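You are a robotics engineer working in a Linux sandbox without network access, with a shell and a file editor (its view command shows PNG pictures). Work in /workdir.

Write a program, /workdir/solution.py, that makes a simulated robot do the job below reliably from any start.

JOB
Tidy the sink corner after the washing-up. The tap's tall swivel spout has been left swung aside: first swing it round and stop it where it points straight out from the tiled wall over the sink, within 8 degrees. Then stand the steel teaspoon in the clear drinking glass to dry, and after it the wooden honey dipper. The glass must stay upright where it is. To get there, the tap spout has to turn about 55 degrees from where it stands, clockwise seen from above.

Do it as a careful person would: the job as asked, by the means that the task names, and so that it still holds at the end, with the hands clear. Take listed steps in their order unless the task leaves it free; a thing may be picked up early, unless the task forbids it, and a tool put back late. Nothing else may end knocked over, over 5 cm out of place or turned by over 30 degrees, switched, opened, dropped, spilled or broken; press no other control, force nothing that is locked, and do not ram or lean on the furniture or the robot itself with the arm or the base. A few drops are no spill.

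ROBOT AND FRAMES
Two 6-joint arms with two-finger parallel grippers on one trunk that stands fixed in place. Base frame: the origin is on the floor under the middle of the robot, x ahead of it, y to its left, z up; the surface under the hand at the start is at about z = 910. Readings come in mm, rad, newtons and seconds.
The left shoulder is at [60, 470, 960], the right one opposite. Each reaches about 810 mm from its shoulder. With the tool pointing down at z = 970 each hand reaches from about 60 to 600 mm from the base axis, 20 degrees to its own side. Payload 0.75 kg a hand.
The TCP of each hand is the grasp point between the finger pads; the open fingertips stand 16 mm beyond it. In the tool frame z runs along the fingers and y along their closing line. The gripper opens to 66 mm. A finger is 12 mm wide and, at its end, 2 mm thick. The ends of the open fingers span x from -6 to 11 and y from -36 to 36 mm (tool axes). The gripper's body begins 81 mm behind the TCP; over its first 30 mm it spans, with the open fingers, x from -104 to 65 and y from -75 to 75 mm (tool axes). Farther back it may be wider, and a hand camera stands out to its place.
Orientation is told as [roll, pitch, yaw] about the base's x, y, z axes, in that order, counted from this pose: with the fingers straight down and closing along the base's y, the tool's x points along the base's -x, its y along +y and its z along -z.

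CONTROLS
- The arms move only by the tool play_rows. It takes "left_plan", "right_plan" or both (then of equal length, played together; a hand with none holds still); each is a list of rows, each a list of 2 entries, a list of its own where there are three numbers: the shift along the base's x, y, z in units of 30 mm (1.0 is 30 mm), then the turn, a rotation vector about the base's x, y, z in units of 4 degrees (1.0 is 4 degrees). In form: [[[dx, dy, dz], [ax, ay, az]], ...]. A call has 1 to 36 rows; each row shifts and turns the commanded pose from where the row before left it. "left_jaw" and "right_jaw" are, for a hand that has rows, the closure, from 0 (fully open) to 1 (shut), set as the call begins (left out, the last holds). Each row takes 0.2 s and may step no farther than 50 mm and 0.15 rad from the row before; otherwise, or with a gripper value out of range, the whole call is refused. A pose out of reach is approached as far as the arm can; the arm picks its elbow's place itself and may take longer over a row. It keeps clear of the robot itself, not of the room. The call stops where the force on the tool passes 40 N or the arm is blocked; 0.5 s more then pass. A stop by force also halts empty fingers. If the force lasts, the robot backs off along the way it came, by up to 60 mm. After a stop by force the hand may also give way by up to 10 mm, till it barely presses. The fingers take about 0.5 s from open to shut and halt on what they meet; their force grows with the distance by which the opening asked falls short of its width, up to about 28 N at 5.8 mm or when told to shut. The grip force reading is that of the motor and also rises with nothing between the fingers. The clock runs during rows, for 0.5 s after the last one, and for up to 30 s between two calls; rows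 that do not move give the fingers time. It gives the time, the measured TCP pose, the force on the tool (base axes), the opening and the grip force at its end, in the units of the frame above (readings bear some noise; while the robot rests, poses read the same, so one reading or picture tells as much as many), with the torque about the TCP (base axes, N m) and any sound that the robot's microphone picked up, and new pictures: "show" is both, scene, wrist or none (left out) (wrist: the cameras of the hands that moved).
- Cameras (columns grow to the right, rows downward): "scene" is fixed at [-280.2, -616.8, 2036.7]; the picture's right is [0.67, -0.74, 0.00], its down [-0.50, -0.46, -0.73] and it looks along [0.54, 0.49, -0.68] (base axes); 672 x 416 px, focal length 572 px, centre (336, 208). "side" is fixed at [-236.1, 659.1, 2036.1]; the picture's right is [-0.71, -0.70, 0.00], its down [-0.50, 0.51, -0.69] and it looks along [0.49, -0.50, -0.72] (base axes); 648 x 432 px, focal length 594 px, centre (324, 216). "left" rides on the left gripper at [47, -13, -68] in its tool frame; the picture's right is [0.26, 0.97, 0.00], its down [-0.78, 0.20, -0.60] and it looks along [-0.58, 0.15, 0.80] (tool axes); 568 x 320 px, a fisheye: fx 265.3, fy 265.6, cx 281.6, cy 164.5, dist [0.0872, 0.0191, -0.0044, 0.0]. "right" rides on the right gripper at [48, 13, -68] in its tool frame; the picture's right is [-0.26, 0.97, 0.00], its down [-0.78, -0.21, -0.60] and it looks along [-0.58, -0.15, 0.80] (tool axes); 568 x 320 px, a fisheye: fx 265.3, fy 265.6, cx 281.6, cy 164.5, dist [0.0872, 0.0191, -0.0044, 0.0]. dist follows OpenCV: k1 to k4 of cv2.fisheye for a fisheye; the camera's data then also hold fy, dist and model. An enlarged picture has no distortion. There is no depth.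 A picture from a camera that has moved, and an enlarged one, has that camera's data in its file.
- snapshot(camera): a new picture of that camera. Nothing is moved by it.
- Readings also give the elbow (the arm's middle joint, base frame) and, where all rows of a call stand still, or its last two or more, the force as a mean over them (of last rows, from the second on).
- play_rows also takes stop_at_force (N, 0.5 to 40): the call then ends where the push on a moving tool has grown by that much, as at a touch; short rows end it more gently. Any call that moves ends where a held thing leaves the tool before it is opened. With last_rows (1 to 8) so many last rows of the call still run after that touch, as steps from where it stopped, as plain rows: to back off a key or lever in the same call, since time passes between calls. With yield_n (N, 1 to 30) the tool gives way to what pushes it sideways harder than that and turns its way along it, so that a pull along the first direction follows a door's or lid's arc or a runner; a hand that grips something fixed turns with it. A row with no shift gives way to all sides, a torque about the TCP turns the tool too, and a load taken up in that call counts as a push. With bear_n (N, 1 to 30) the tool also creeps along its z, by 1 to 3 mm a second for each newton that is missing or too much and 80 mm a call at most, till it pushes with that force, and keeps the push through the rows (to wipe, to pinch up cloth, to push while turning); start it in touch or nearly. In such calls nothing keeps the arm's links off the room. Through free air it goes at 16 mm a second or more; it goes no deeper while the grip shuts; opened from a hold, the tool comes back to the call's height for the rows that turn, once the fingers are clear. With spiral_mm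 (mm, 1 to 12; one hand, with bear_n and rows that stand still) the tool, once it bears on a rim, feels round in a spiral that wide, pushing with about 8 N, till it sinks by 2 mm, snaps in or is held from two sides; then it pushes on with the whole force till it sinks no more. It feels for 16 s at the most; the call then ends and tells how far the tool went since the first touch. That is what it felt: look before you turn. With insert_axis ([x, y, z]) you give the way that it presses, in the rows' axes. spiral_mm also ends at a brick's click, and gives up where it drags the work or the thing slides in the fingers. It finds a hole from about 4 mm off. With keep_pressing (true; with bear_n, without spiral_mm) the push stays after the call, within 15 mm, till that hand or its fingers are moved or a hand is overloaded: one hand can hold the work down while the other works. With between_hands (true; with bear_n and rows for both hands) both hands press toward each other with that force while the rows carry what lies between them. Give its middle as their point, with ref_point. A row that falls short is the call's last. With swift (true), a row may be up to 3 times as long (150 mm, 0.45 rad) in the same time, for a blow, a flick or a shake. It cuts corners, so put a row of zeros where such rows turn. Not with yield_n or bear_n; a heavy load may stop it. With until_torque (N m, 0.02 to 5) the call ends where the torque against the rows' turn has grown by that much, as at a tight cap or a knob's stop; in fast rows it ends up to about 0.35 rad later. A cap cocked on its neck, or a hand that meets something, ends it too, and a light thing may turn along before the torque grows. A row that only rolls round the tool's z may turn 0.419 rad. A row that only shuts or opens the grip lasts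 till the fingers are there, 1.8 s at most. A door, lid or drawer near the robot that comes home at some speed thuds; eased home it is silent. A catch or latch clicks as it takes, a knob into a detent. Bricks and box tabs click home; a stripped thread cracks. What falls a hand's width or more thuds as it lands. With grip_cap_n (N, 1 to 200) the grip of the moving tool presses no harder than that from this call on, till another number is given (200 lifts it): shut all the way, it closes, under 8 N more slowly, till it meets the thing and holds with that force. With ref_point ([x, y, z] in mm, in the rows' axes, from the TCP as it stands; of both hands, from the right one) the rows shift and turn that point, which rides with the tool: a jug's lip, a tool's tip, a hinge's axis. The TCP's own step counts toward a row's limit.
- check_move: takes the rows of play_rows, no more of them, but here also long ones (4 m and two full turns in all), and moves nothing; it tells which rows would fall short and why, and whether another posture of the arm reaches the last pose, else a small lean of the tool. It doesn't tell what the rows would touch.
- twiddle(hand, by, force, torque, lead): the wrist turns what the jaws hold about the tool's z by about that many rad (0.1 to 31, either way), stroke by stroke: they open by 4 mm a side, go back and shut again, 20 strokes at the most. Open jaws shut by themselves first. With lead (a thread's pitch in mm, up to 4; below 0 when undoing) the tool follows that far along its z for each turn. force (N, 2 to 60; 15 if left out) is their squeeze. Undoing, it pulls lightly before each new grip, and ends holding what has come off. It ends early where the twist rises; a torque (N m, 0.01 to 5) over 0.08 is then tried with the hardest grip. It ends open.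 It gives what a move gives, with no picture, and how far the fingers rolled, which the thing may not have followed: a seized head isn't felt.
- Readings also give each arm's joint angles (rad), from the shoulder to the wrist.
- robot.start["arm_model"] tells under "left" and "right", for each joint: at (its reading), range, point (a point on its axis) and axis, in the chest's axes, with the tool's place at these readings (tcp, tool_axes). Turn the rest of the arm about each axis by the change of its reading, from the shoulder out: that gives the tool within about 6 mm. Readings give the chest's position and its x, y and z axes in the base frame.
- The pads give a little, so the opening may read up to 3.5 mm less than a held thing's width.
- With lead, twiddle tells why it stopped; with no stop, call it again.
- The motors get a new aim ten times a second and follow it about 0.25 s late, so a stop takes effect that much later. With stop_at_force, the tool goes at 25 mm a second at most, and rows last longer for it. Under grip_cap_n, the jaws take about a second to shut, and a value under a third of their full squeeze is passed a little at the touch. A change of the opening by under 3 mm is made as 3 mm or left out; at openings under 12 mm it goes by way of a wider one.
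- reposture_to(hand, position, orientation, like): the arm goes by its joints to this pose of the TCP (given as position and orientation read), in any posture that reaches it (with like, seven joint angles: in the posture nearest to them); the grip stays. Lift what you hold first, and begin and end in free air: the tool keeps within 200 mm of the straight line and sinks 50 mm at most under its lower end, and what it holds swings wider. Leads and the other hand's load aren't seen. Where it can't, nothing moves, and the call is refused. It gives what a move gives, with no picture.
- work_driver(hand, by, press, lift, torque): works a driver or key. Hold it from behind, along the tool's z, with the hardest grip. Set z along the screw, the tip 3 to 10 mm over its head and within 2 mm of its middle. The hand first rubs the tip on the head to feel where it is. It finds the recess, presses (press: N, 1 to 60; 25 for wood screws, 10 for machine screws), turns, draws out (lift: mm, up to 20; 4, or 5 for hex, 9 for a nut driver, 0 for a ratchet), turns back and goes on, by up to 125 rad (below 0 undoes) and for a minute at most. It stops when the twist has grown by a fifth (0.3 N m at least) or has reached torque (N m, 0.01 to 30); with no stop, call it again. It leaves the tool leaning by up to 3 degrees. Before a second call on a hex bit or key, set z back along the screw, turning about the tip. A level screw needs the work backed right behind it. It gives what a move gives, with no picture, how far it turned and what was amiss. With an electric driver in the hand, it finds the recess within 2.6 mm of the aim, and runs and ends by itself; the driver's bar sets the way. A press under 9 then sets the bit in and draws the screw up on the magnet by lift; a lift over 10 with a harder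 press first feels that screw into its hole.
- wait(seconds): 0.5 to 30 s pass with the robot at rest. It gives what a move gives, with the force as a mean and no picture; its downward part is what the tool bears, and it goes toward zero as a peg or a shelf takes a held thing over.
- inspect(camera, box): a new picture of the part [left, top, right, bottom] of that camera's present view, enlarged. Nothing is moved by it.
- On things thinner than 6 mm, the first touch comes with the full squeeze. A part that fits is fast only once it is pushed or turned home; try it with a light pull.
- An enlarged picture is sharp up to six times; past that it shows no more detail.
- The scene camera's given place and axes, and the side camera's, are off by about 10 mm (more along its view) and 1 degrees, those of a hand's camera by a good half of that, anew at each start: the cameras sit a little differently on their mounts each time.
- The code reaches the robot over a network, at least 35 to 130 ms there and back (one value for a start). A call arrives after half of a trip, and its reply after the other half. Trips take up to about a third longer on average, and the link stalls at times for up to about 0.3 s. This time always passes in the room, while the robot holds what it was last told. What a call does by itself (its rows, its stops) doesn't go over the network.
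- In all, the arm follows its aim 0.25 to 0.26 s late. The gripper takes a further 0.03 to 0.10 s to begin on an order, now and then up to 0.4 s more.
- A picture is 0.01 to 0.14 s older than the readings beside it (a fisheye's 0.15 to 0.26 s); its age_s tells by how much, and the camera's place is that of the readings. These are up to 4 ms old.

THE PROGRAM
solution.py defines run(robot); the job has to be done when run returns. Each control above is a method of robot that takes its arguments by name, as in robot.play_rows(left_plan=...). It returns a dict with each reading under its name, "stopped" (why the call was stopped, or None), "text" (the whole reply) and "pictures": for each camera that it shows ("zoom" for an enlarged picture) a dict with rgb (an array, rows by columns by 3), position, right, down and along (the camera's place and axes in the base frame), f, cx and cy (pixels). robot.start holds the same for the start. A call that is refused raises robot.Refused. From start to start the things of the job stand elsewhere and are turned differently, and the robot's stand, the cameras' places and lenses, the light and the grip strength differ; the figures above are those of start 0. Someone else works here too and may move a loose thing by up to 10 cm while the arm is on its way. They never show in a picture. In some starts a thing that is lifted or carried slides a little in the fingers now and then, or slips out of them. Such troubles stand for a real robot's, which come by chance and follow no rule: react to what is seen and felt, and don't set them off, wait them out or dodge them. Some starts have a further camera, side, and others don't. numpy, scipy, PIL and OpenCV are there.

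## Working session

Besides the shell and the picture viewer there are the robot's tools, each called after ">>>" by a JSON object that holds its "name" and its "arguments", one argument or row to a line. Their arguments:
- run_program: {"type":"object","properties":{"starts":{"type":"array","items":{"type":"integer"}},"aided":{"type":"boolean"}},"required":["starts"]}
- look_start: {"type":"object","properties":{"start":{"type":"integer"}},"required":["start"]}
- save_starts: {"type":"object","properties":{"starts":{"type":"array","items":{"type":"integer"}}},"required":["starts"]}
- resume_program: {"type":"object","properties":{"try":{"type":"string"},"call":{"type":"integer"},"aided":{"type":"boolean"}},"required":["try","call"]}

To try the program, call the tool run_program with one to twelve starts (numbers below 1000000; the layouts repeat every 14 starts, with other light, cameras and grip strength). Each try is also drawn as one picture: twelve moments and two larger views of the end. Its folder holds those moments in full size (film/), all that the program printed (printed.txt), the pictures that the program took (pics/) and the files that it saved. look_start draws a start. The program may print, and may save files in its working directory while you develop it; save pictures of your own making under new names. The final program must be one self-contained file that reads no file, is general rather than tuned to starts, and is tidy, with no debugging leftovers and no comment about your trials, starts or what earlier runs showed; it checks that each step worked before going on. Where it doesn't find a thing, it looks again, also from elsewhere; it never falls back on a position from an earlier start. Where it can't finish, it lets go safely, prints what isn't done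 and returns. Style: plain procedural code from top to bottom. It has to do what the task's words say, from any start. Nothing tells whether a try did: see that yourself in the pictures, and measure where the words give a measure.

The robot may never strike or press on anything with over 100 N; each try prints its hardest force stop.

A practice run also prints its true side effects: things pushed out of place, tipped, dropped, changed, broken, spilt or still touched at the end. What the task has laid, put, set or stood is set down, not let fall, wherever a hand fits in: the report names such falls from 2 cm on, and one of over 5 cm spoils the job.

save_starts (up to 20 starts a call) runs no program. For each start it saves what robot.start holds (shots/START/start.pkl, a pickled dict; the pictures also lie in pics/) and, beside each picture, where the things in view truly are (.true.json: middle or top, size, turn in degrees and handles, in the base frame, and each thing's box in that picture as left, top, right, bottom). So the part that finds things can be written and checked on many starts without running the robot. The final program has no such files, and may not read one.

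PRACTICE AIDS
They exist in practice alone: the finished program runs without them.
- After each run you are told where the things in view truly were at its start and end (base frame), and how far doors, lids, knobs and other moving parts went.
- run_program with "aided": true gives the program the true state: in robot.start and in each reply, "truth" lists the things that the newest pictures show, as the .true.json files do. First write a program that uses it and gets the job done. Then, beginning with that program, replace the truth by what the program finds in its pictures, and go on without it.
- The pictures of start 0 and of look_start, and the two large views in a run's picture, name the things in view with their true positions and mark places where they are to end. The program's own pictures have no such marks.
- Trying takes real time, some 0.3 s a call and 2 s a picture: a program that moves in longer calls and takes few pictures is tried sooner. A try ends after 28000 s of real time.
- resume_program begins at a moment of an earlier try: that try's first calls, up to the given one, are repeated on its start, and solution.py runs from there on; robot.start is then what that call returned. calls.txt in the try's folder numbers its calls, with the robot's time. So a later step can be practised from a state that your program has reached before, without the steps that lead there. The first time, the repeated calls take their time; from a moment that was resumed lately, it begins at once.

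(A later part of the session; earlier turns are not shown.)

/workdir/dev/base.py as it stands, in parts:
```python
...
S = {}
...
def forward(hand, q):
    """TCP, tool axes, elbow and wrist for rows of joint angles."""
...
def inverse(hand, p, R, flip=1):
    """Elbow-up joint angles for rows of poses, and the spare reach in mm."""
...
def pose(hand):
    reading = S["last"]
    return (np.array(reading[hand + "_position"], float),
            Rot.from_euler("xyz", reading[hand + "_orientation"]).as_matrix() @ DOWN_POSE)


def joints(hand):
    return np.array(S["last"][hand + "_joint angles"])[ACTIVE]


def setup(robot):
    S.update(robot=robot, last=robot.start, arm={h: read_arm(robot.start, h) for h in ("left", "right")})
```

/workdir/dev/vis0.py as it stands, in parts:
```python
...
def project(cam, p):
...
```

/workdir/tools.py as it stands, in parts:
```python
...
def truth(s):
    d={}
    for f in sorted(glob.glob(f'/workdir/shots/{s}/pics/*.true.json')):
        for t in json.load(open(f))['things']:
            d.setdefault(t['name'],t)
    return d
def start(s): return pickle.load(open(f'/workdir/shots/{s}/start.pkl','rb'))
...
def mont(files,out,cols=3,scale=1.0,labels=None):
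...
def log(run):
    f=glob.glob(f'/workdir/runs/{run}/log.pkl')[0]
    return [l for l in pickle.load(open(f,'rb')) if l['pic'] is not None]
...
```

View /workdir/pics/m.png

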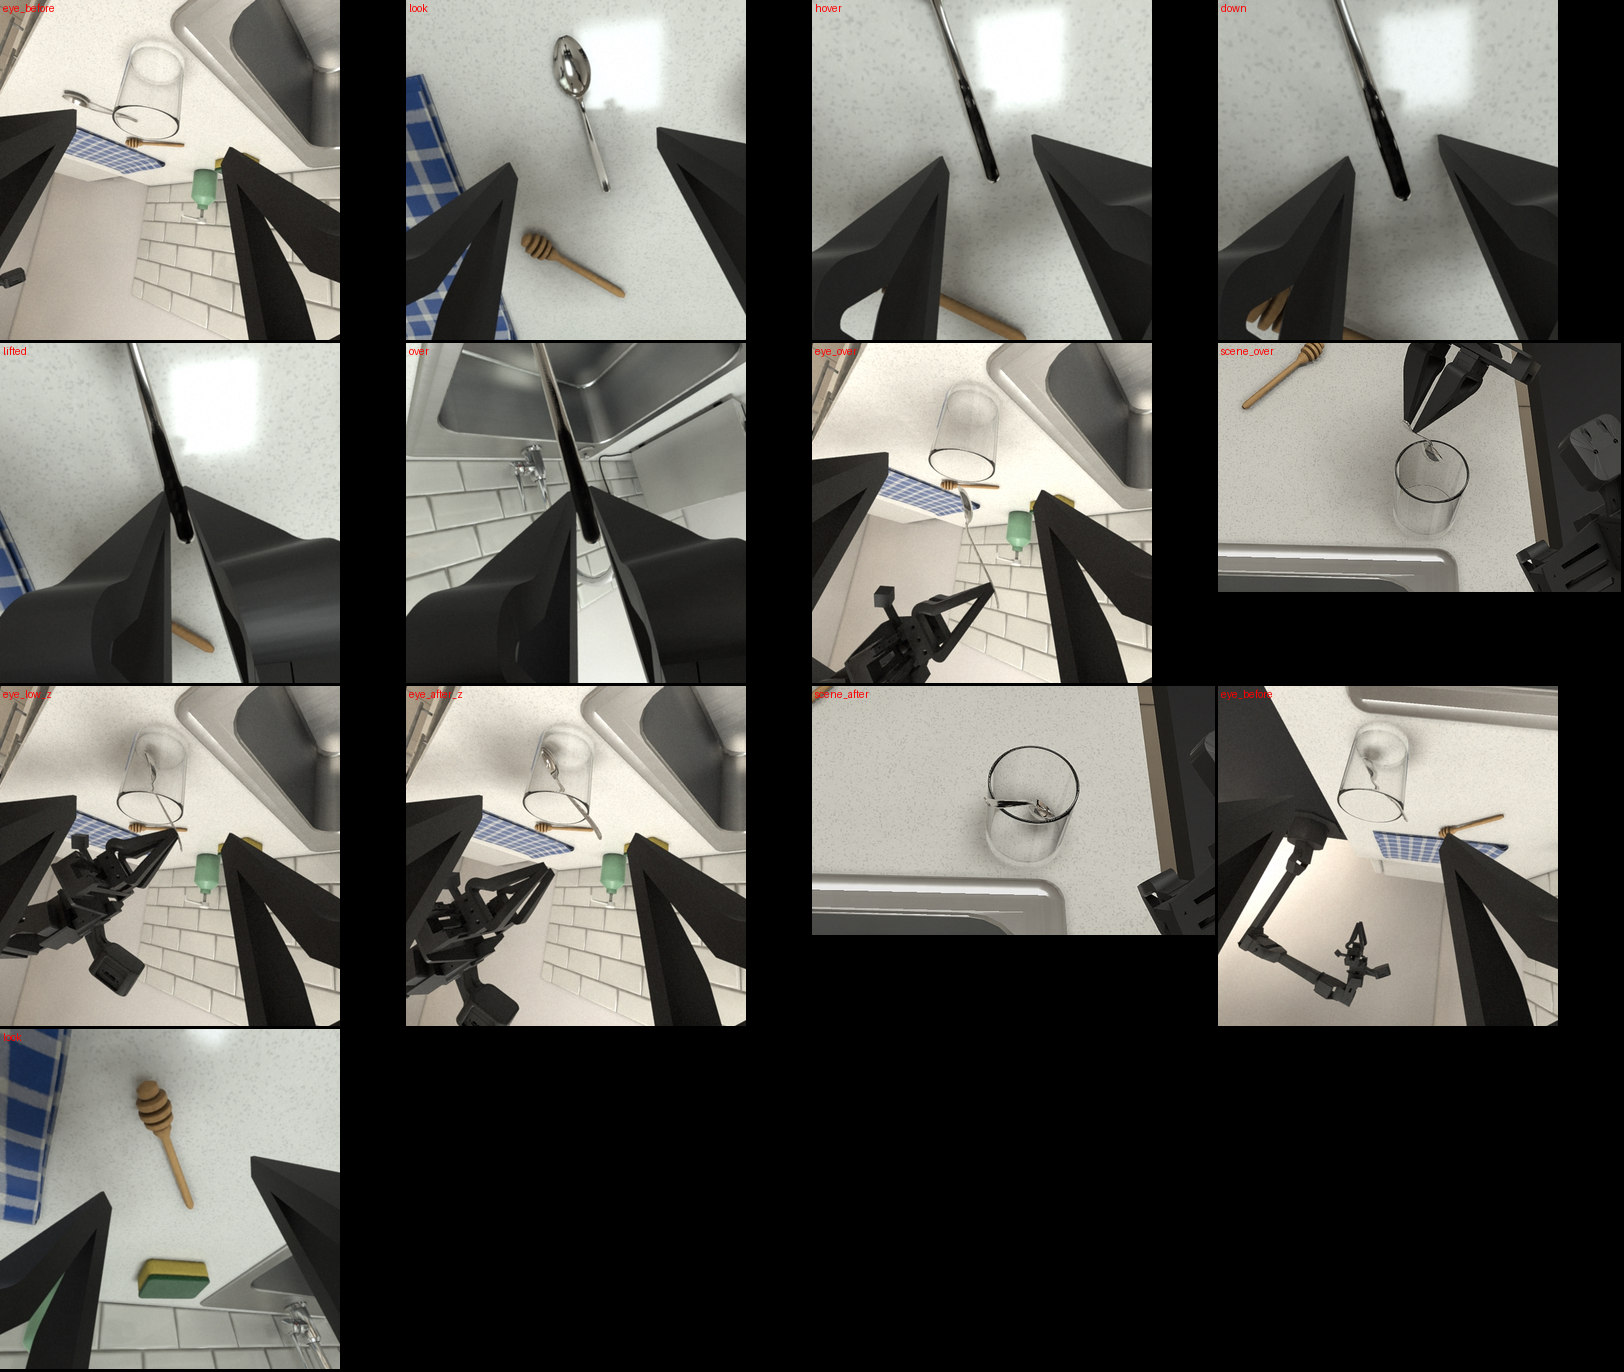

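View /workdir/runs/006_start12/film.png

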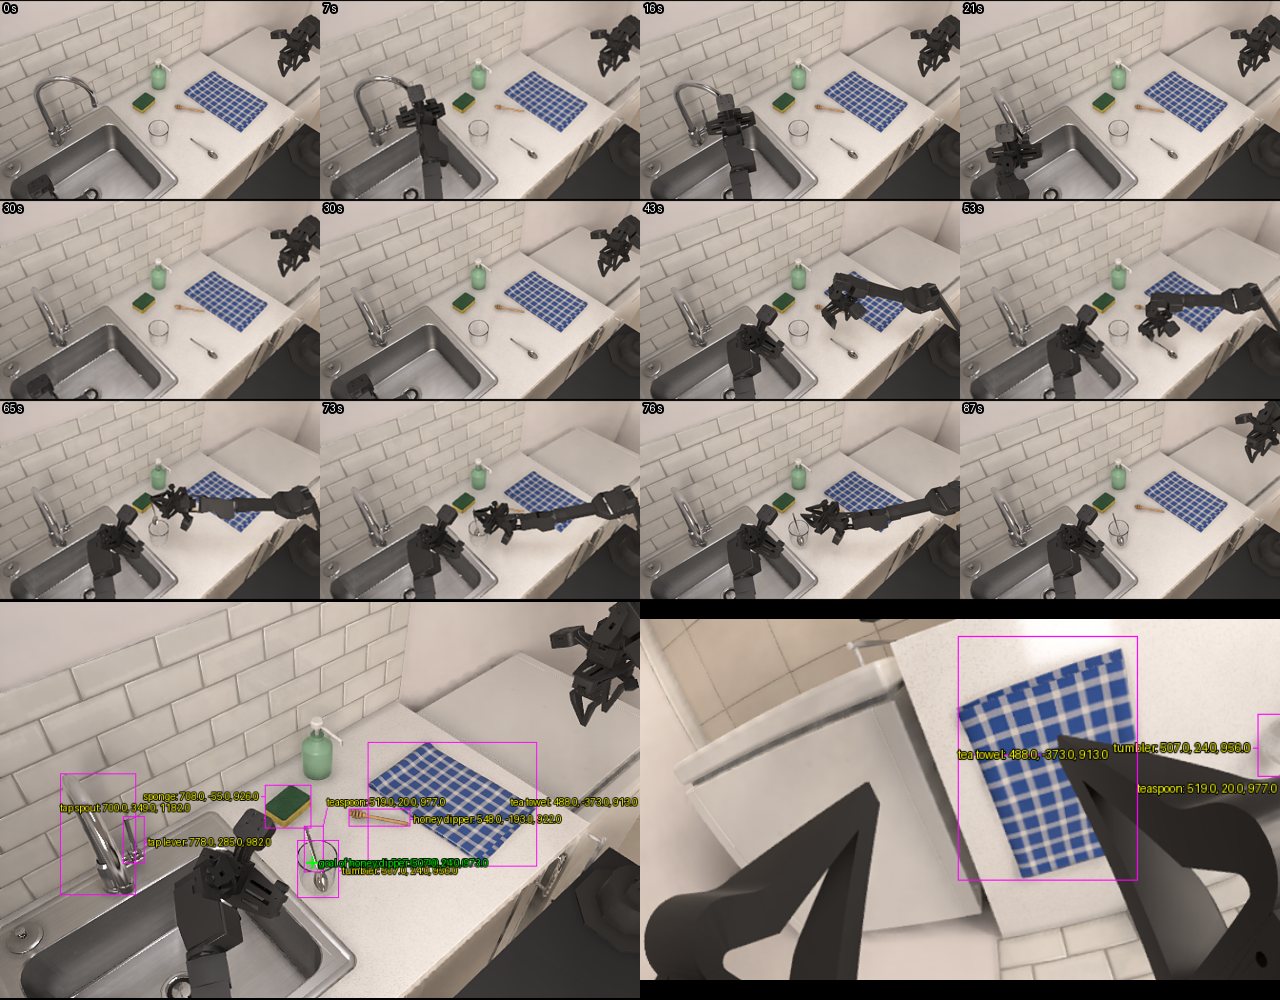

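```bash
cd /workdir && cat dev/t_plan.py; python - <<'E'
import sys; sys.path.insert(0,'dev')
import tools, numpy as np
np.set_printoptions(precision=2,suppress=True,linewidth=200)
exec(open('dev/base.py').read()); exec(open('dev/plan.py').read()); exec(open('dev/move.py').read())
class Rb: pass
for s in (11,12):
    r=Rb(); r.start=tools.start(s); setup(r)
    print(S['arm']['right']['range'])
    for l in tools.log(f'006_start{s}'):
        S['last']=l['last']
        p,R=pose('right')
        print(s,l['tag'],p,joints('right'),inverse('right',p,R)[1],l['last']['right_force'])
        if 'plan' in l and l['tag']=='look': 
            q=l['plan']['q']; p,R=forward('right',q)[:2]; print('   plan',q,p,inverse('right',p,R)[1])
E
```

```text
import sys,time; sys.path[:0]=['/workdir','/workdir/dev']
from base import *; from tools import *
exec(open('/workdir/dev/plan.py').read())
np.set_printoptions(precision=2,suppress=True,linewidth=200)
def world(s):
    class R: start=start(s)
    setup(R); T=truth(s); y0=T['tap spout']['pivot'][1]
    g=np.array(T['tumbler']['centre']);g[2]=910
    S.update(wall=830.,facing=np.array(0.),tap=(np.array([778,y0,910.]),np.pi),posts={'glass':[(g[0],g[1],40,1002)],'by':[(768,y0-540,36,1075),(735,y0-540,25,1075),(708,y0-400,50,942)]})
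    th={}
    for n in('teaspoon','honey dipper'):
        h=np.radians(T[n]['yaw']);c=np.array(T[n]['centre']);c[2]=910
        th[n]=dict(name=n,heading=h,end=c-70*flat(h))
        S['posts'][n]=[(*(c+t*flat(h))[:2],14,934) for t in(-55,-20,20,55)]
    return g,th
if __name__=='__main__':
  for s in range(14):
    g,th=world(s)
    for n,t in th.items():
        t0=time.time();b=plan_direct(t,g)
        print(s,n,None if b is None else (b['hand'],round(b['cost'],1),round(np.degrees(b['tilt'])),int(b['side']),round(np.degrees(b['heading'])),round(np.degrees(b['lean'])),b['q'][3:],b['q2'][3:]),round(time.time()-t0,1))
        del S['posts'][n]
[[-3.05  3.05]
 [-1.82  1.22]
 [ 0.03  3.11]
 [-3.05  3.05]
 [-1.83  2.2 ]
 [-3.05  3.05]]
11 wide [ 300.2 -470.2 1157.8] [ 0.   -0.34  1.58 -0.    1.9  -0.  ] [140.35] [0.3, -1.1, -0.4]
11 wide_side [ 300.2 -470.2 1157.8] [ 0.   -0.34  1.58 -0.    1.9  -0.  ] [140.35] [0.3, -1.1, -0.4]
11 tap_scene0 [ 300.2 -470.2 1157.8] [ 0.   -0.34  1.58 -0.    1.9  -0.  ] [140.35] [0.3, -1.1, -0.4]
11 cal_left [ 300.2 -470.2 1157.8] [ 0.   -0.34  1.58 -0.    1.9  -0.  ] [140.35] [0.3, -1.1, -0.4]
11 cal_right [ 300.2 -470.2 1157.8] [ 0.   -0.34  1.58 -0.    1.9  -0.  ] [140.35] [0.3, -1.1, -0.4]
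11 tap_far [ 300.1 -470.2 1157.9] [ 0.   -0.34  1.58 -0.    1.9  -0.  ] [140.31] [-0.5, 0.5, -0.7]
11 tap_far_fish [ 300.1 -470.2 1157.9] [ 0.   -0.34  1.58 -0.    1.9  -0.  ] [140.31] [-0.5, 0.5, -0.7]
11 tap_near [ 300.1 -470.2 1157.9] [ 0.   -0.34  1.58 -0.    1.9  -0.  ] [140.31] [0.1, 0.5, -1.9]
11 tap_after [ 299.9 -470.2 1157.8] [ 0.   -0.34  1.58 -0.    1.9  -0.  ] [140.4] [0.0, 0.6, 0.0]
11 tap_after_fish [ 299.9 -470.2 1157.8] [ 0.   -0.34  1.58 -0.    1.9  -0.  ] [140.4] [0.0, 0.6, 0.0]
11 tap_scene [ 299.9 -470.2 1157.8] [ 0.   -0.34  1.58 -0.    1.9  -0.  ] [140.4] [0.0, 0.6, 0.0]
11 eye_before [ 299.8 -470.2 1157.8] [ 0.   -0.34  1.58 -0.    1.9  -0.  ] [140.45] [-0.3, -1.2, -0.7]
11 look [ 374.9 -139.8 1027.4] [0.75 0.53 0.94 0.14 1.9  0.59] [41.32] [-18.6, -17.6, -9.3]
   plan [0.71 0.73 0.92 0.13 1.72 0.52] [[ 422.18 -126.67  926.74]] [39.44]
11 hover [ 423.  -126.6  946.8] [0.7  0.72 0.87 0.13 1.77 0.52] [33.64] [4.0, 4.8, 6.7]
11 down [ 422.6 -127.2  923.6] [0.7  0.73 0.94 0.13 1.7  0.51] [41.07] [2.2, 2.1, 8.4]
11 lifted [ 421.1 -131.1  982. ] [0.7  0.73 0.73 0.13 1.92 0.54] [21.78] [-18.2, -16.3, -9.8]
11 over [ 379.7   65.8 1139.5] [ 1.08  0.41  0.97 -0.18  0.88  0.22] [45.27] [13.7, 24.2, 10.7]
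11 eye_over [ 379.7   65.8 1139.5] [ 1.08  0.41  0.97 -0.18  0.88  0.22] [45.27] [13.7, 24.2, 10.7]
11 scene_over [ 379.7   65.8 1139.5] [ 1.08  0.41  0.97 -0.18  0.88  0.22] [45.27] [13.7, 24.2, 10.7]
11 eye_low_z [ 368.1   51.3 1034.6] [ 1.08  0.35  1.41 -0.29  0.53  0.37] [108.87] [-7.5, -16.0, -4.0]
11 eye_after_z [ 347.8   27.4 1083.4] [ 1.1   0.23  1.42 -0.25  0.66  0.32] [109.83] [8.3, 15.4, 1.5]
11 scene_after [ 298.3 -472.1 1159. ] [-0.01 -0.34  1.58  0.    1.91 -0.01] [140.2] [12.4, -2.0, 11.0]
11 eye_before [ 296.9 -471.8 1157.8] [-0.01 -0.34  1.59  0.    1.91 -0.01] [141.55] [6.0, -0.5, 4.7]
11 look [ 486.6 -196.7 1015.6] [ 0.55  0.41  1.17  0.05  1.4  -0.26] [70.11] [-17.9, -11.3, -8.1]
   plan [ 0.59  0.87  0.66  0.04  1.45 -0.21] [[ 553.86 -127.98  926.64]] [16.03]
[[-3.05  3.05]
 [-1.82  1.22]
 [ 0.03  3.11]
 [-3.05  3.05]
 [-1.83  2.2 ]
 [-3.05  3.05]]
12 wide [ 300.2 -470.5 1158.5] [ 0.   -0.34  1.58 -0.    1.9  -0.  ] [140.11] [0.6, 0.0, -0.3]
12 wide_side [ 300.2 -470.5 1158.5] [ 0.   -0.34  1.58 -0.    1.9  -0.  ] [140.11] [0.6, 0.0, -0.3]
12 tap_scene0 [ 300.2 -470.5 1158.5] [ 0.   -0.34  1.58 -0.    1.9  -0.  ] [140.11] [0.6, 0.0, -0.3]
12 cal_left [ 300.2 -470.5 1158.5] [ 0.   -0.34  1.58 -0.    1.9  -0.  ] [140.11] [0.6, 0.0, -0.3]
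12 cal_right [ 300.2 -470.5 1158.5] [ 0.   -0.34  1.58 -0.    1.9  -0.  ] [140.11] [0.6, 0.0, -0.3]
12 tap_far [ 300.2 -470.3 1158.4] [ 0.   -0.34  1.58 -0.    1.9  -0.  ] [140.19] [0.9, -1.1, 0.4]
12 tap_far_fish [ 300.2 -470.3 1158.4] [ 0.   -0.34  1.58 -0.    1.9  -0.  ] [140.19] [0.9, -1.1, 0.4]
12 tap_near [ 300.2 -470.3 1158.3] [ 0.   -0.34  1.58 -0.    1.9  -0.  ] [140.28] [1.5, -1.2, 1.8]
12 tap_after [ 300.2 -470.  1158.2] [ 0.   -0.34  1.58 -0.    1.9  -0.  ] [140.36] [-0.2, 0.1, 0.3]
12 tap_after_fish [ 300.2 -470.  1158.2] [ 0.   -0.34  1.58 -0.    1.9  -0.  ] [140.36] [-0.2, 0.1, 0.3]
12 tap_scene [ 300.2 -470.  1158.2] [ 0.   -0.34  1.58 -0.    1.9  -0.  ] [140.36] [-0.2, 0.1, 0.3]
12 eye_before [ 300.2 -470.  1158.2] [ 0.   -0.34  1.58 -0.    1.9  -0.  ] [140.36] [1.0, 0.0, -0.4]
12 look [ 407.7  -96.6 1018.6] [ 0.8   0.68  0.69  0.07  1.86 -2.38] [18.57] [-19.4, -21.0, -9.4]
   plan [ 0.8   0.68  0.99  0.06  1.53 -2.4 ] [[413.19 -87.27 926.38]] [47.35]
12 hover [413.  -86.9 945. ] [ 0.81  0.68  0.94  0.06  1.59 -2.39] [41.] [15.6, 16.2, 0.6]
12 down [412.9 -87.1 923.7] [ 0.81  0.67  1.02  0.06  1.5  -2.4 ] [50.81] [3.8, 4.1, -2.7]
12 lifted [ 413.9  -85.7 1005.2] [ 0.81  0.66  0.76  0.06  1.74 -2.39] [23.99] [-17.5, -17.0, -9.9]
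12 over [ 524.8   33.8 1137.5] [ 0.97  0.59  0.91 -0.95  0.67 -2.13] [37.78] [-4.1, -5.3, -5.6]
12 eye_over [ 524.8   33.8 1137.5] [ 0.97  0.59  0.91 -0.95  0.67 -2.13] [37.78] [-4.1, -5.3, -5.6]
12 scene_over [ 524.8   33.8 1137.5] [ 0.97  0.59  0.91 -0.95  0.67 -2.13] [37.78] [-4.1, -5.3, -5.6]
12 eye_low_z [ 515.1   28.  1052.3] [ 0.98  0.58  1.23 -1.4   0.54 -1.59] [79.21] [-8.9, -13.1, -0.7]
12 eye_after_z [ 476.6   13.6 1080.6] [ 1.03  0.44  1.36 -1.35  0.6  -1.63] [99.48] [12.1, 17.7, -1.2]
```

```bash
cd /workdir && python -c "
import tools
ims=[];lab=[]
for s in (6,2,9,8):
    L=[l for l in tools.log(f'006_start{s}') if l['tag'] in ('look','hover','down','lifted')][:4]
    for l in L:
        ims.append(l['pic']['rgb']); lab.append(f\"{s} {l['tag']} {l['T']['teaspoon']['centre']} {l['T']['teaspoon']['yaw']}\")
    if len(L)<4:
        ims.append(f'/workdir/runs/006_start{s}/film/'+sorted(__import__('os').listdir(f'/workdir/runs/006_start{s}/film'))[-1]); lab.append('end')
tools.mont(ims,'pics/m.png',4,0.55,lab)
"
```

```text
(no output)
```

View /workdir/pics/m.png

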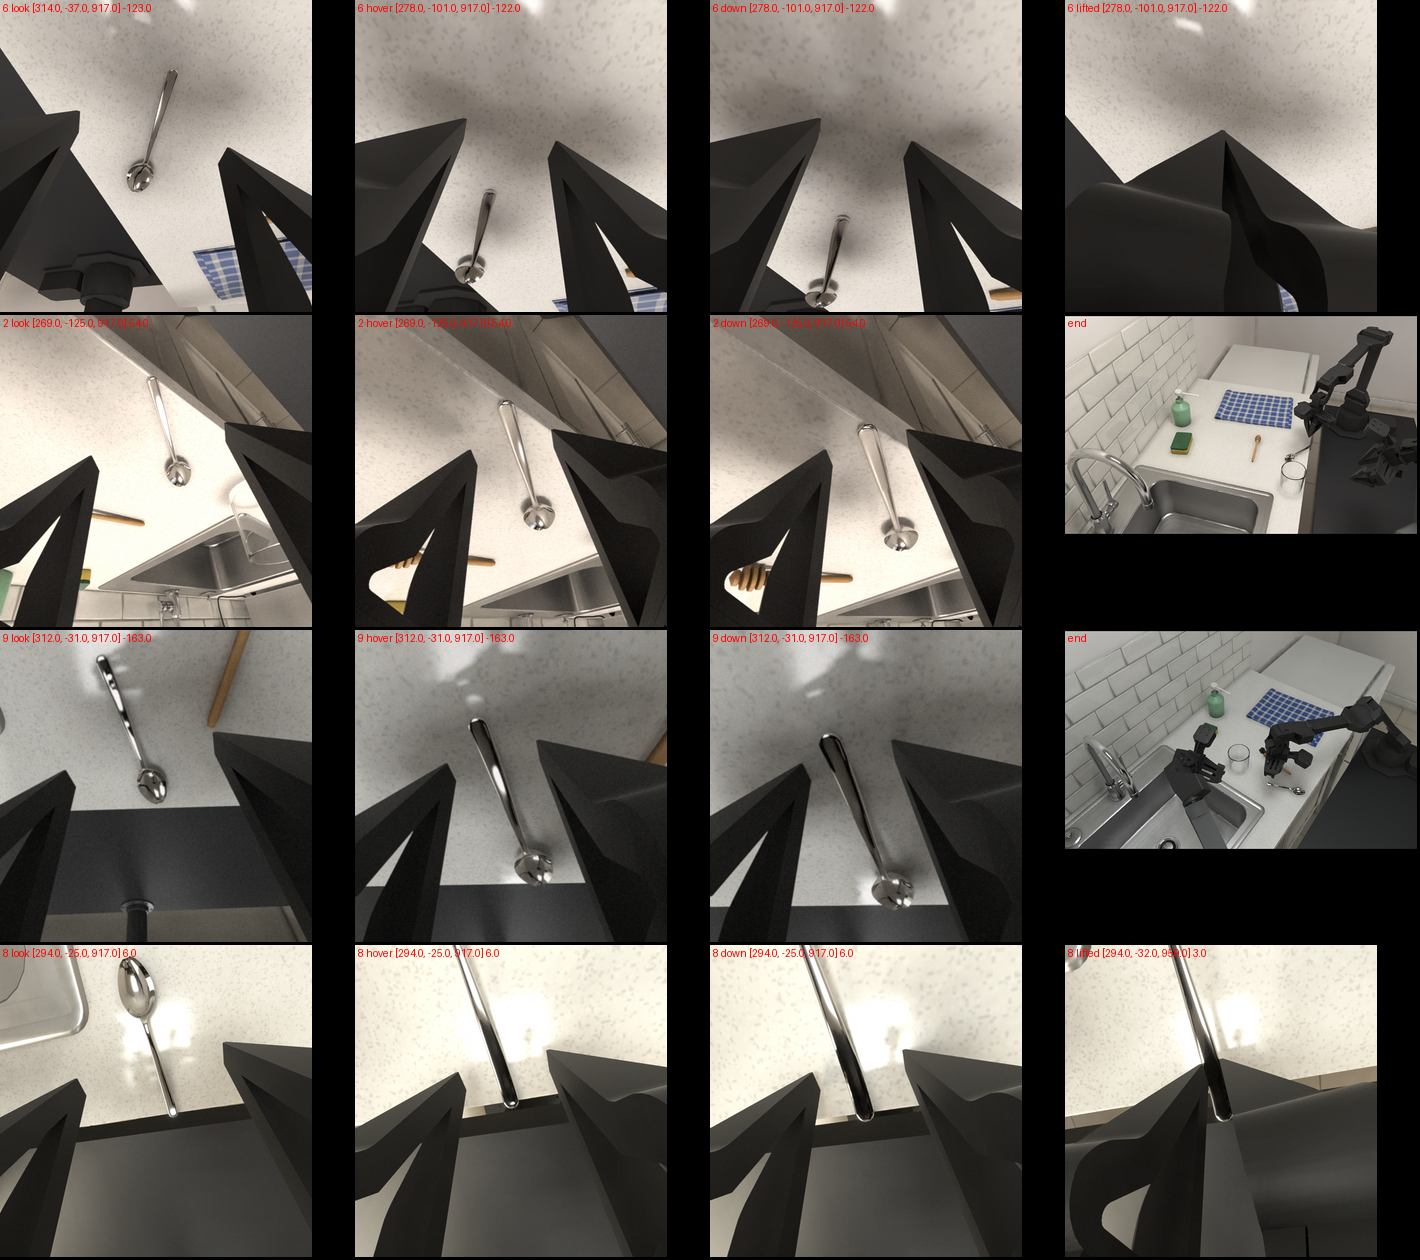

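```bash
cd /workdir && python - <<'E'
import sys; sys.path.insert(0,'dev')
import tools, numpy as np
np.set_printoptions(precision=1,suppress=True,linewidth=200)
exec(open('dev/base.py').read()); exec(open('dev/plan.py').read()); exec(open('dev/move.py').read())
for s in (1,2,3,4,5,6,8,9,11,12,13):
    n=None
    for l in tools.log(f'006_start{s}'):
        S['last']=l['last']
        if l['tag']=='look': n=l['th']['name']; plan=l['plan']
        if l['tag'] in('down','lifted','over'):
            h=l['hand']; p,R=pose(h); t=l['T'][n]
            c=R.T@(np.array(t['centre'])-p)
            a=np.radians(t.get('tilt',0)); y=np.radians(t['yaw'])
            print(s,n[:5],l['tag'],'tcp',p,'centre',t['centre'],'tilt',t.get('tilt'),t.get('foot_top_z'),'in tool',c,'plan tilt',round(np.degrees(plan['tilt'])),plan['side'],l['last'][h+'_width'],l['last'][h+'_grip_force'])
print(l['T']['teaspoon'])
E
```

```text
1 teasp down tcp [255.2  82.  924.3] centre [264.0, 28.0, 917.0] tilt 0 [910.0, 924.0] in tool [-50.8   0.5  21.6] plan tilt 15 -1.0 40.3 0.2
1 teasp lifted tcp [252.8  81.9 973.5] centre [258.0, 28.0, 965.0] tilt 9 [953.0, 977.0] in tool [-50.8  -2.7  20.4] plan tilt 15 -1.0 7.7 29.4
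1 teasp over tcp [ 391.3   -6.2 1142.5] centre [381.0, -5.0, 1098.0] tilt 70 [1029.0, 1166.0] in tool [-40.    5.5  21.3] plan tilt 15 -1.0 7.7 29.3
1 honey down tcp [ 413.8 -101.3  924.4] centre [368.0, -120.0, 922.0] tilt 0 [910.0, 934.0] in tool [-49.1   0.1  -6.6] plan tilt -10 -1.0 40.1 0.9
1 honey lifted tcp [ 412.7 -102.7  967. ] centre [365.0, -117.0, 968.0] tilt 3 [953.0, 983.0] in tool [-49.   -4.3  -7.7] plan tilt -10 -1.0 7.4 29.8
1 honey over tcp [ 376.4   23.8 1138.7] centre [367.0, 18.0, 1084.0] tilt 73 [1014.0, 1155.0] in tool [-55.1   4.   -8. ] plan tilt -10 -1.0 7.4 30.2
2 teasp down tcp [ 238.9 -168.9  928.9] centre [269.0, -125.0, 917.0] tilt 0 [910.0, 924.0] in tool [-48.1   1.3  25.6] plan tilt 15 -1.0 39.8 0.0
3 teasp down tcp [322.3 -90.8 927. ] centre [349.0, -45.0, 917.0] tilt 0 [910.0, 924.0] in tool [-50.4  -0.   19.3] plan tilt 10 -1.0 39.4 0.0
3 teasp lifted tcp [322.8 -93.2 969.3] centre [346.0, -45.0, 958.0] tilt 4 [947.0, 970.0] in tool [-51.5   4.1  18. ] plan tilt 10 -1.0 8.3 20.4
3 teasp over tcp [ 543.3   13.5 1147.7] centre [553.0, 4.0, 1086.0] tilt 83 [1016.0, 1156.0] in tool [-57.8  12.3  22.3] plan tilt 10 -1.0 8.3 20.7
3 honey down tcp [436.8 -99.1 927.2] centre [469.0, -142.0, 922.0] tilt 0 [910.0, 934.0] in tool [51.9  0.1 14.5] plan tilt 10 1.0 38.8 0.1
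3 honey lifted tcp [ 435.4 -100.1  987. ] centre [468.0, -143.0, 981.0] tilt 2 [969.0, 994.0] in tool [51.9 -0.5 15.5] plan tilt 10 1.0 7.7 20.9
3 honey over tcp [ 543.3   13.4 1145.4] centre [544.0, 1.0, 1087.0] tilt 78 [1016.0, 1158.0] in tool [ 57.2 -11.8  12.5] plan tilt 10 1.0 7.7 20.5
4 teasp down tcp [ 382.7 -157.   926.4] centre [433.0, -148.0, 917.0] tilt 0 [910.0, 924.0] in tool [-50.   -1.5  14.1] plan tilt 5 -1.0 39.5 0.1
4 teasp lifted tcp [ 380.6 -157.7  968.7] centre [431.0, -151.0, 958.0] tilt 3 [947.0, 968.0] in tool [-50.1  -3.4  13.3] plan tilt 5 -1.0 8.0 32.8
4 teasp over tcp [ 588.3    5.5 1145.1] centre [592.0, 14.0, 1094.0] tilt 89 [1024.0, 1164.0] in tool [-50.1   0.   13.8] plan tilt 5 -1.0 8.0 32.7
4 honey down tcp [ 580.  -170.   929.7] centre [632.0, -191.0, 922.0] tilt 0 [910.0, 934.0] in tool [-47.4  -0.1  30.9] plan tilt 25 -1.0 39.9 0.2
4 honey lifted tcp [ 574.5 -174.3  990.7] centre [625.0, -198.0, 983.0] tilt 1 [970.0, 996.0] in tool [-47.2  -2.9  30.5] plan tilt 25 -1.0 7.3 33.0
4 honey over tcp [ 580.    -5.4 1150.3] centre [587.0, 4.0, 1094.0] tilt 95 [1023.0, 1165.0] in tool [-49.5   1.1  29.3] plan tilt 25 -1.0 7.3 33.1
5 teasp down tcp [ 267.3 -118.5  927. ] centre [307.0, -153.0, 917.0] tilt 0 [910.0, 924.0] in tool [-50.   -1.1  19. ] plan tilt 10 -1.0 41.0 3.1
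5 teasp lifted tcp [ 267.7 -119.9  972.6] centre [310.0, -153.0, 964.0] tilt 1 [956.0, 972.0] in tool [-51.1   2.5  18.5] plan tilt 10 -1.0 8.2 29.9
5 teasp over tcp [ 554.2    4.6 1136.7] centre [553.0, 17.0, 1079.0] tilt 85 [1008.0, 1149.0] in tool [-52.3  -5.5  26.8] plan tilt 10 -1.0 8.2 29.0
5 honey down tcp [ 559.8 -228.   927.1] centre [512.0, -223.0, 922.0] tilt 0 [910.0, 934.0] in tool [-48.3  -1.7   0.8] plan tilt -5 -1.0 39.3 0.1
5 honey lifted tcp [ 555.1 -230.   980.5] centre [507.0, -226.0, 978.0] tilt 1 [965.0, 992.0] in tool [-48.3  -0.2  -0.7] plan tilt -5 -1.0 7.5 30.5
5 honey over tcp [ 554.    15.4 1141.9] centre [546.0, 17.0, 1087.0] tilt 76 [1016.0, 1158.0] in tool [-54.7  -7.7   5.1] plan tilt -5 -1.0 7.5 29.5
6 teasp down tcp [341.9   5.3 926.8] centre [278.0, -101.0, 917.0] tilt 0 [910.0, 924.0] in tool [-122.6    4.2   20.6] plan tilt 5 -1.0 40.5 1.8
6 teasp lifted tcp [339.8   6.3 987.8] centre [278.0, -101.0, 917.0] tilt 0 [910.0, 924.0] in tool [-117.     7.3   81.3] plan tilt 5 -1.0 0.0 20.5
6 teasp over tcp [ 576.2    0.6 1143.4] centre [278.0, -101.0, 917.0] tilt 0 [910.0, 924.0] in tool [-269.9  192.  -202. ] plan tilt 5 -1.0 0.0 20.2
6 honey down tcp [ 422.6 -201.5  928.1] centre [474.0, -196.0, 922.0] tilt 0 [910.0, 934.0] in tool [-48.2   0.2  19.6] plan tilt 15 -1.0 40.3 0.7
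6 honey lifted tcp [ 421.  -204.2  972.5] centre [471.0, -194.0, 965.0] tilt 3 [950.0, 981.0] in tool [-47.8   5.4  18.7] plan tilt 15 -1.0 7.6 31.1
6 honey over tcp [ 567.3   -4.3 1147.8] centre [578.0, -4.0, 1107.0] tilt 94 [1036.0, 1179.0] in tool [-38.3   9.5  14.9] plan tilt 15 -1.0 7.3 30.7
8 teasp down tcp [238.1 -30.7 926.8] centre [294.0, -25.0, 917.0] tilt 0 [910.0, 924.0] in tool [48.8  0.7 29.4] plan tilt 20 1.0 40.7 1.8
8 teasp lifted tcp [237.6 -32.2 970.9] centre [294.0, -32.0, 959.0] tilt 7 [946.0, 972.0] in tool [48.5  5.7 30.6] plan tilt 20 1.0 7.9 23.0
9 teasp down tcp [360.2 -16.7 925.8] centre [312.0, -31.0, 917.0] tilt 0 [910.0, 924.0] in tool [-50.3  -0.2   8.4] plan tilt 0 -1.0 40.0 0.1
11 teasp down tcp [ 422.6 -127.2  923.6] centre [369.0, -137.0, 917.0] tilt 0 [910.0, 924.0] in tool [51.   0.7 20.4] plan tilt 15 1.0 40.1 1.0
11 teasp lifted tcp [ 421.1 -131.1  982. ] centre [366.0, -140.0, 977.0] tilt 1 [969.0, 986.0] in tool [52.3  2.  20. ] plan tilt 15 1.0 8.2 28.9
11 teasp over tcp [ 379.7   65.8 1139.5] centre [371.0, 54.0, 1091.0] tilt 67 [1023.0, 1159.0] in tool [46.9 -0.3 19. ] plan tilt 15 1.0 8.2 28.9
12 teasp down tcp [412.9 -87.1 923.7] centre [362.0, -90.0, 917.0] tilt 0 [910.0, 924.0] in tool [-50.3   0.2  10.6] plan tilt 5 -1.0 40.0 0.1
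12 teasp lifted tcp [ 413.9  -85.7 1005.2] centre [363.0, -92.0, 997.0] tilt 15 [983.0, 1010.0] in tool [-50.6   3.6  11.1] plan tilt 5 -1.0 7.7 32.8
12 teasp over tcp [ 524.8   33.8 1137.5] centre [538.0, 24.0, 1077.0] tilt 78 [1006.0, 1147.0] in tool [-55.4  13.8  25.8] plan tilt 5 -1.0 7.7 32.7
13 teasp down tcp [325.2  37.7 928.1] centre [292.0, -1.0, 917.0] tilt 0 [910.0, 924.0] in tool [-49.8  -1.5  15.7] plan tilt 5 -1.0 40.7 1.8
13 teasp lifted tcp [324.3  38.9 977.8] centre [292.0, -1.0, 966.0] tilt 2 [958.0, 975.0] in tool [-50.3   0.6  15.8] plan tilt 5 -1.0 8.3 32.7
13 teasp over tcp [ 604.2   55.7 1143.9] centre [600.0, 53.0, 1092.0] tilt 77 [1022.0, 1162.0] in tool [-50.6   3.6  12. ] plan tilt 5 -1.0 7.9 33.3
13 honey down tcp [ 525.4 -153.3  933.2] centre [508.0, -103.0, 922.0] tilt 0 [910.0, 934.0] in tool [-48.5   1.2  24.6] plan tilt 15 -1.0 40.3 1.7
13 honey lifted tcp [ 513.6 -159.8  976.8] centre [496.0, -110.0, 966.0] tilt 2 [953.0, 979.0] in tool [-48.4   1.   23.7] plan tilt 15 -1.0 7.6 32.9
13 honey over tcp [ 569.4   51.5 1147.6] centre [566.0, 68.0, 1104.0] tilt 94 [1033.0, 1176.0] in tool [-42.3 -16.1  11.5] plan tilt 15 -1.0 7.6 33.3
{'name': 'teaspoon', 'centre': [601.0, 57.0, 980.0], 'size': [140.0, 29.0, 14.0], 'yaw': 171.0, 'tilt': 60, 'foot_top_z': [915.0, 1045.0], 'handles': [[612.0, 56.0, 997.0]]}
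```

```bash
cd /workdir && python - <<'E'
import sys; sys.path.insert(0,'dev')
import tools, numpy as np, cv2
from vis0 import project
ims=[];lab=[]
for s in (1,3,4,5,11,12,13,6):
    for l in [l for l in tools.log(f'006_start{s}') if l['tag']=='eye_over'][:(2 if s==1 else 1)]:
        c={k:(np.array(v) if isinstance(v,list) else v) for k,v in l['pic'].items()}
        t=l['T'][l['load']['name']]
        u,v=project(c,np.array(t['centre']))
        im=np.pad(c['rgb'],((100,100),(100,100),(0,0)))[int(v):int(v)+200,int(u):int(u)+200]
        ims.append(cv2.resize(im,None,fx=2.4,fy=2.4,interpolation=cv2.INTER_CUBIC)[::-1,::-1].copy() if c['down'][2]>0 else cv2.resize(im,None,fx=2.4,fy=2.4,interpolation=cv2.INTER_CUBIC)); lab.append(s)
tools.mont(ims,'pics/m.png',3,1,lab)
for s in (0,1,2):
    T=tools.truth(s); print(T['teaspoon'],T['honey dipper'])
E
```

```text
Traceback (most recent call last):
  File "<stdin>", line 11, in <module>
cv2.error: OpenCV(4.12.0) /io/opencv/modules/imgproc/src/resize.cpp:4208: error: (-215:Assertion failed) !ssize.empty() in function 'resize'
```

View /workdir/pics/m.png

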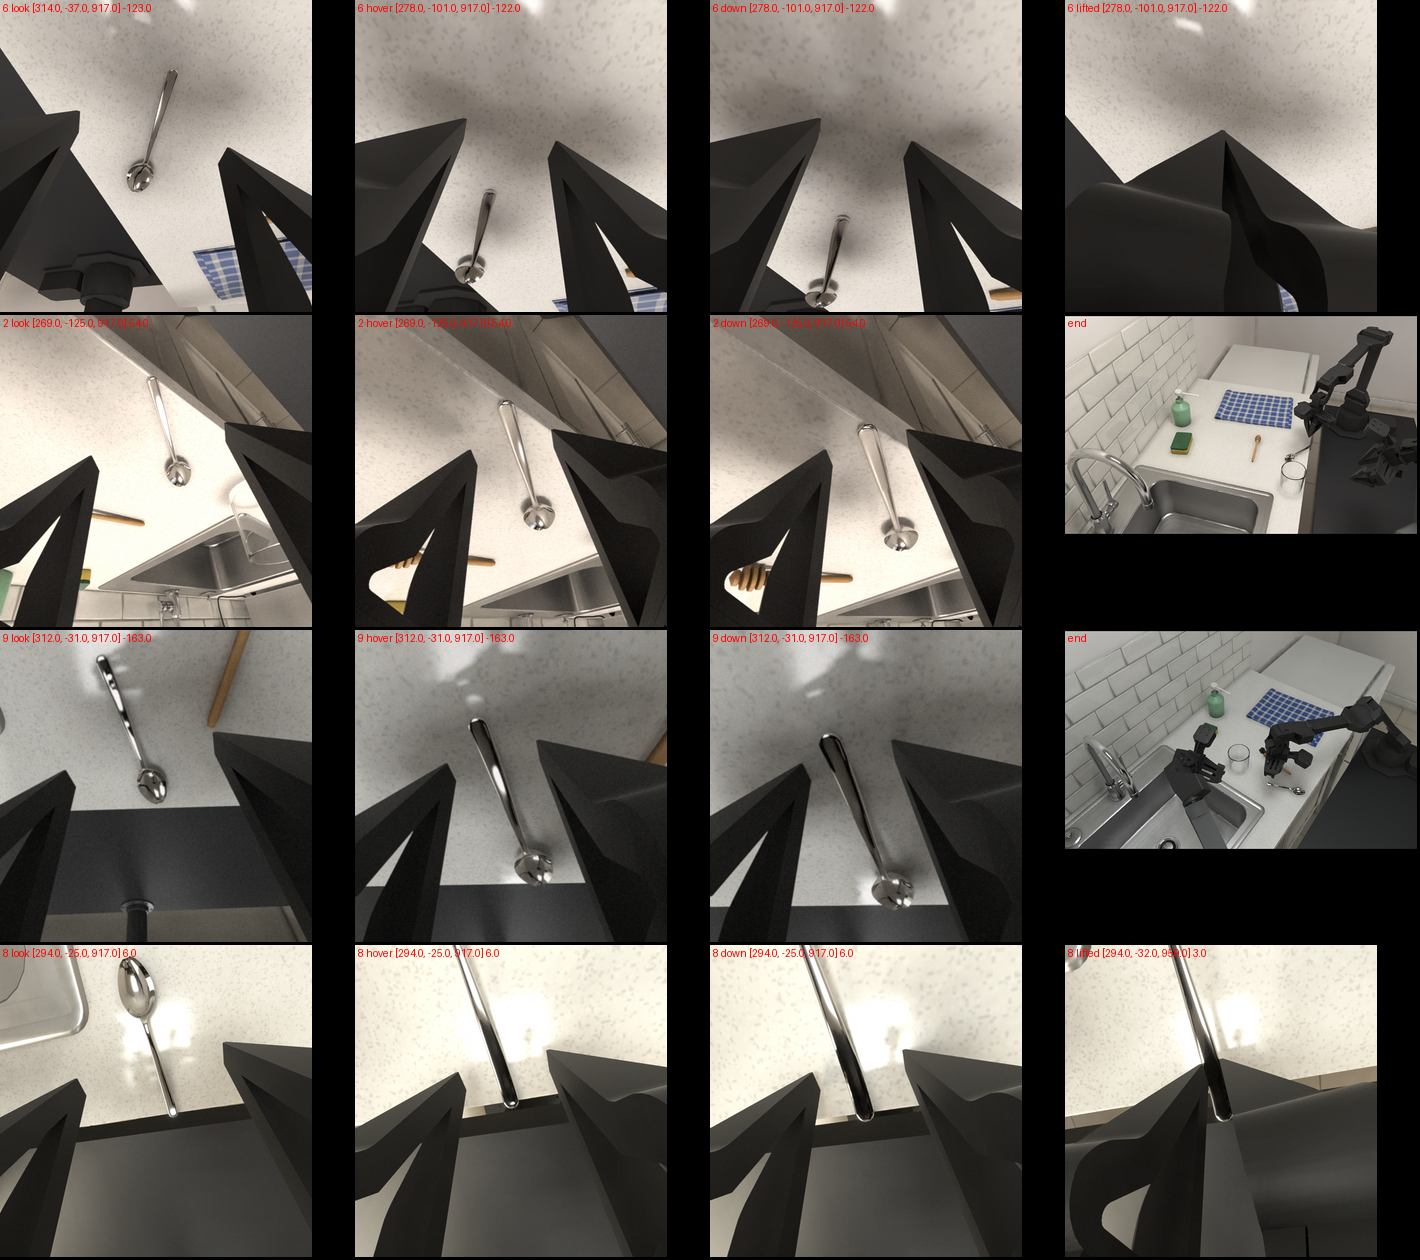

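```bash
cd /workdir && python - <<'E'
import sys; sys.path.insert(0,'dev')
import tools, numpy as np, cv2
from vis0 import project
ims=[];lab=[]
for s in (1,3,4,5,11,12,13):
    for l in [l for l in tools.log(f'006_start{s}') if l['tag']=='eye_over'][:(2 if s<4 else 1)]:
        c={k:(np.array(v) if isinstance(v,list) else v) for k,v in l['pic'].items()}
        t=l['T'][l['load']['name']]
        u,v=project(c,np.array(t['centre']))
        im=np.pad(c['rgb'],((110,110),(110,110),(0,0)))[int(v):int(v)+220,int(u):int(u)+220]
        ims.append(cv2.resize(im,None,fx=2,fy=2,interpolation=cv2.INTER_CUBIC)[::-1,::-1].copy() if c['down'][2]>0 else cv2.resize(im,None,fx=2,fy=2,interpolation=cv2.INTER_CUBIC)); lab.append(s)
tools.mont(ims,'pics/m.png',3,1,lab)
for s in (0,1):
    T=tools.truth(s); print(T['teaspoon'],T['honey dipper'])
E
```

```text
{'name': 'teaspoon', 'centre': [283.0, -112.0, 917.0], 'size': [140.0, 29.0, 14.0], 'yaw': -109.0, 'tilt': 0, 'foot_top_z': [910.0, 924.0], 'handles': [[289.0, -94.0, 917.0]]} {'name': 'honey dipper', 'centre': [435.0, -266.0, 922.0], 'size': [140.0, 24.0, 24.0], 'yaw': -173.0, 'tilt': 0, 'foot_top_z': [910.0, 934.0]}
{'name': 'teaspoon', 'centre': [264.0, 28.0, 917.0], 'size': [140.0, 29.0, 14.0], 'yaw': -81.0, 'tilt': 0, 'foot_top_z': [910.0, 924.0], 'handles': [[261.0, 47.0, 917.0]], 'box': [-28, -53, 3, -27]} {'name': 'honey dipper', 'centre': [368.0, -120.0, 922.0], 'size': [140.0, 24.0, 24.0], 'yaw': -158.0, 'tilt': 0, 'foot_top_z': [910.0, 934.0]}
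```

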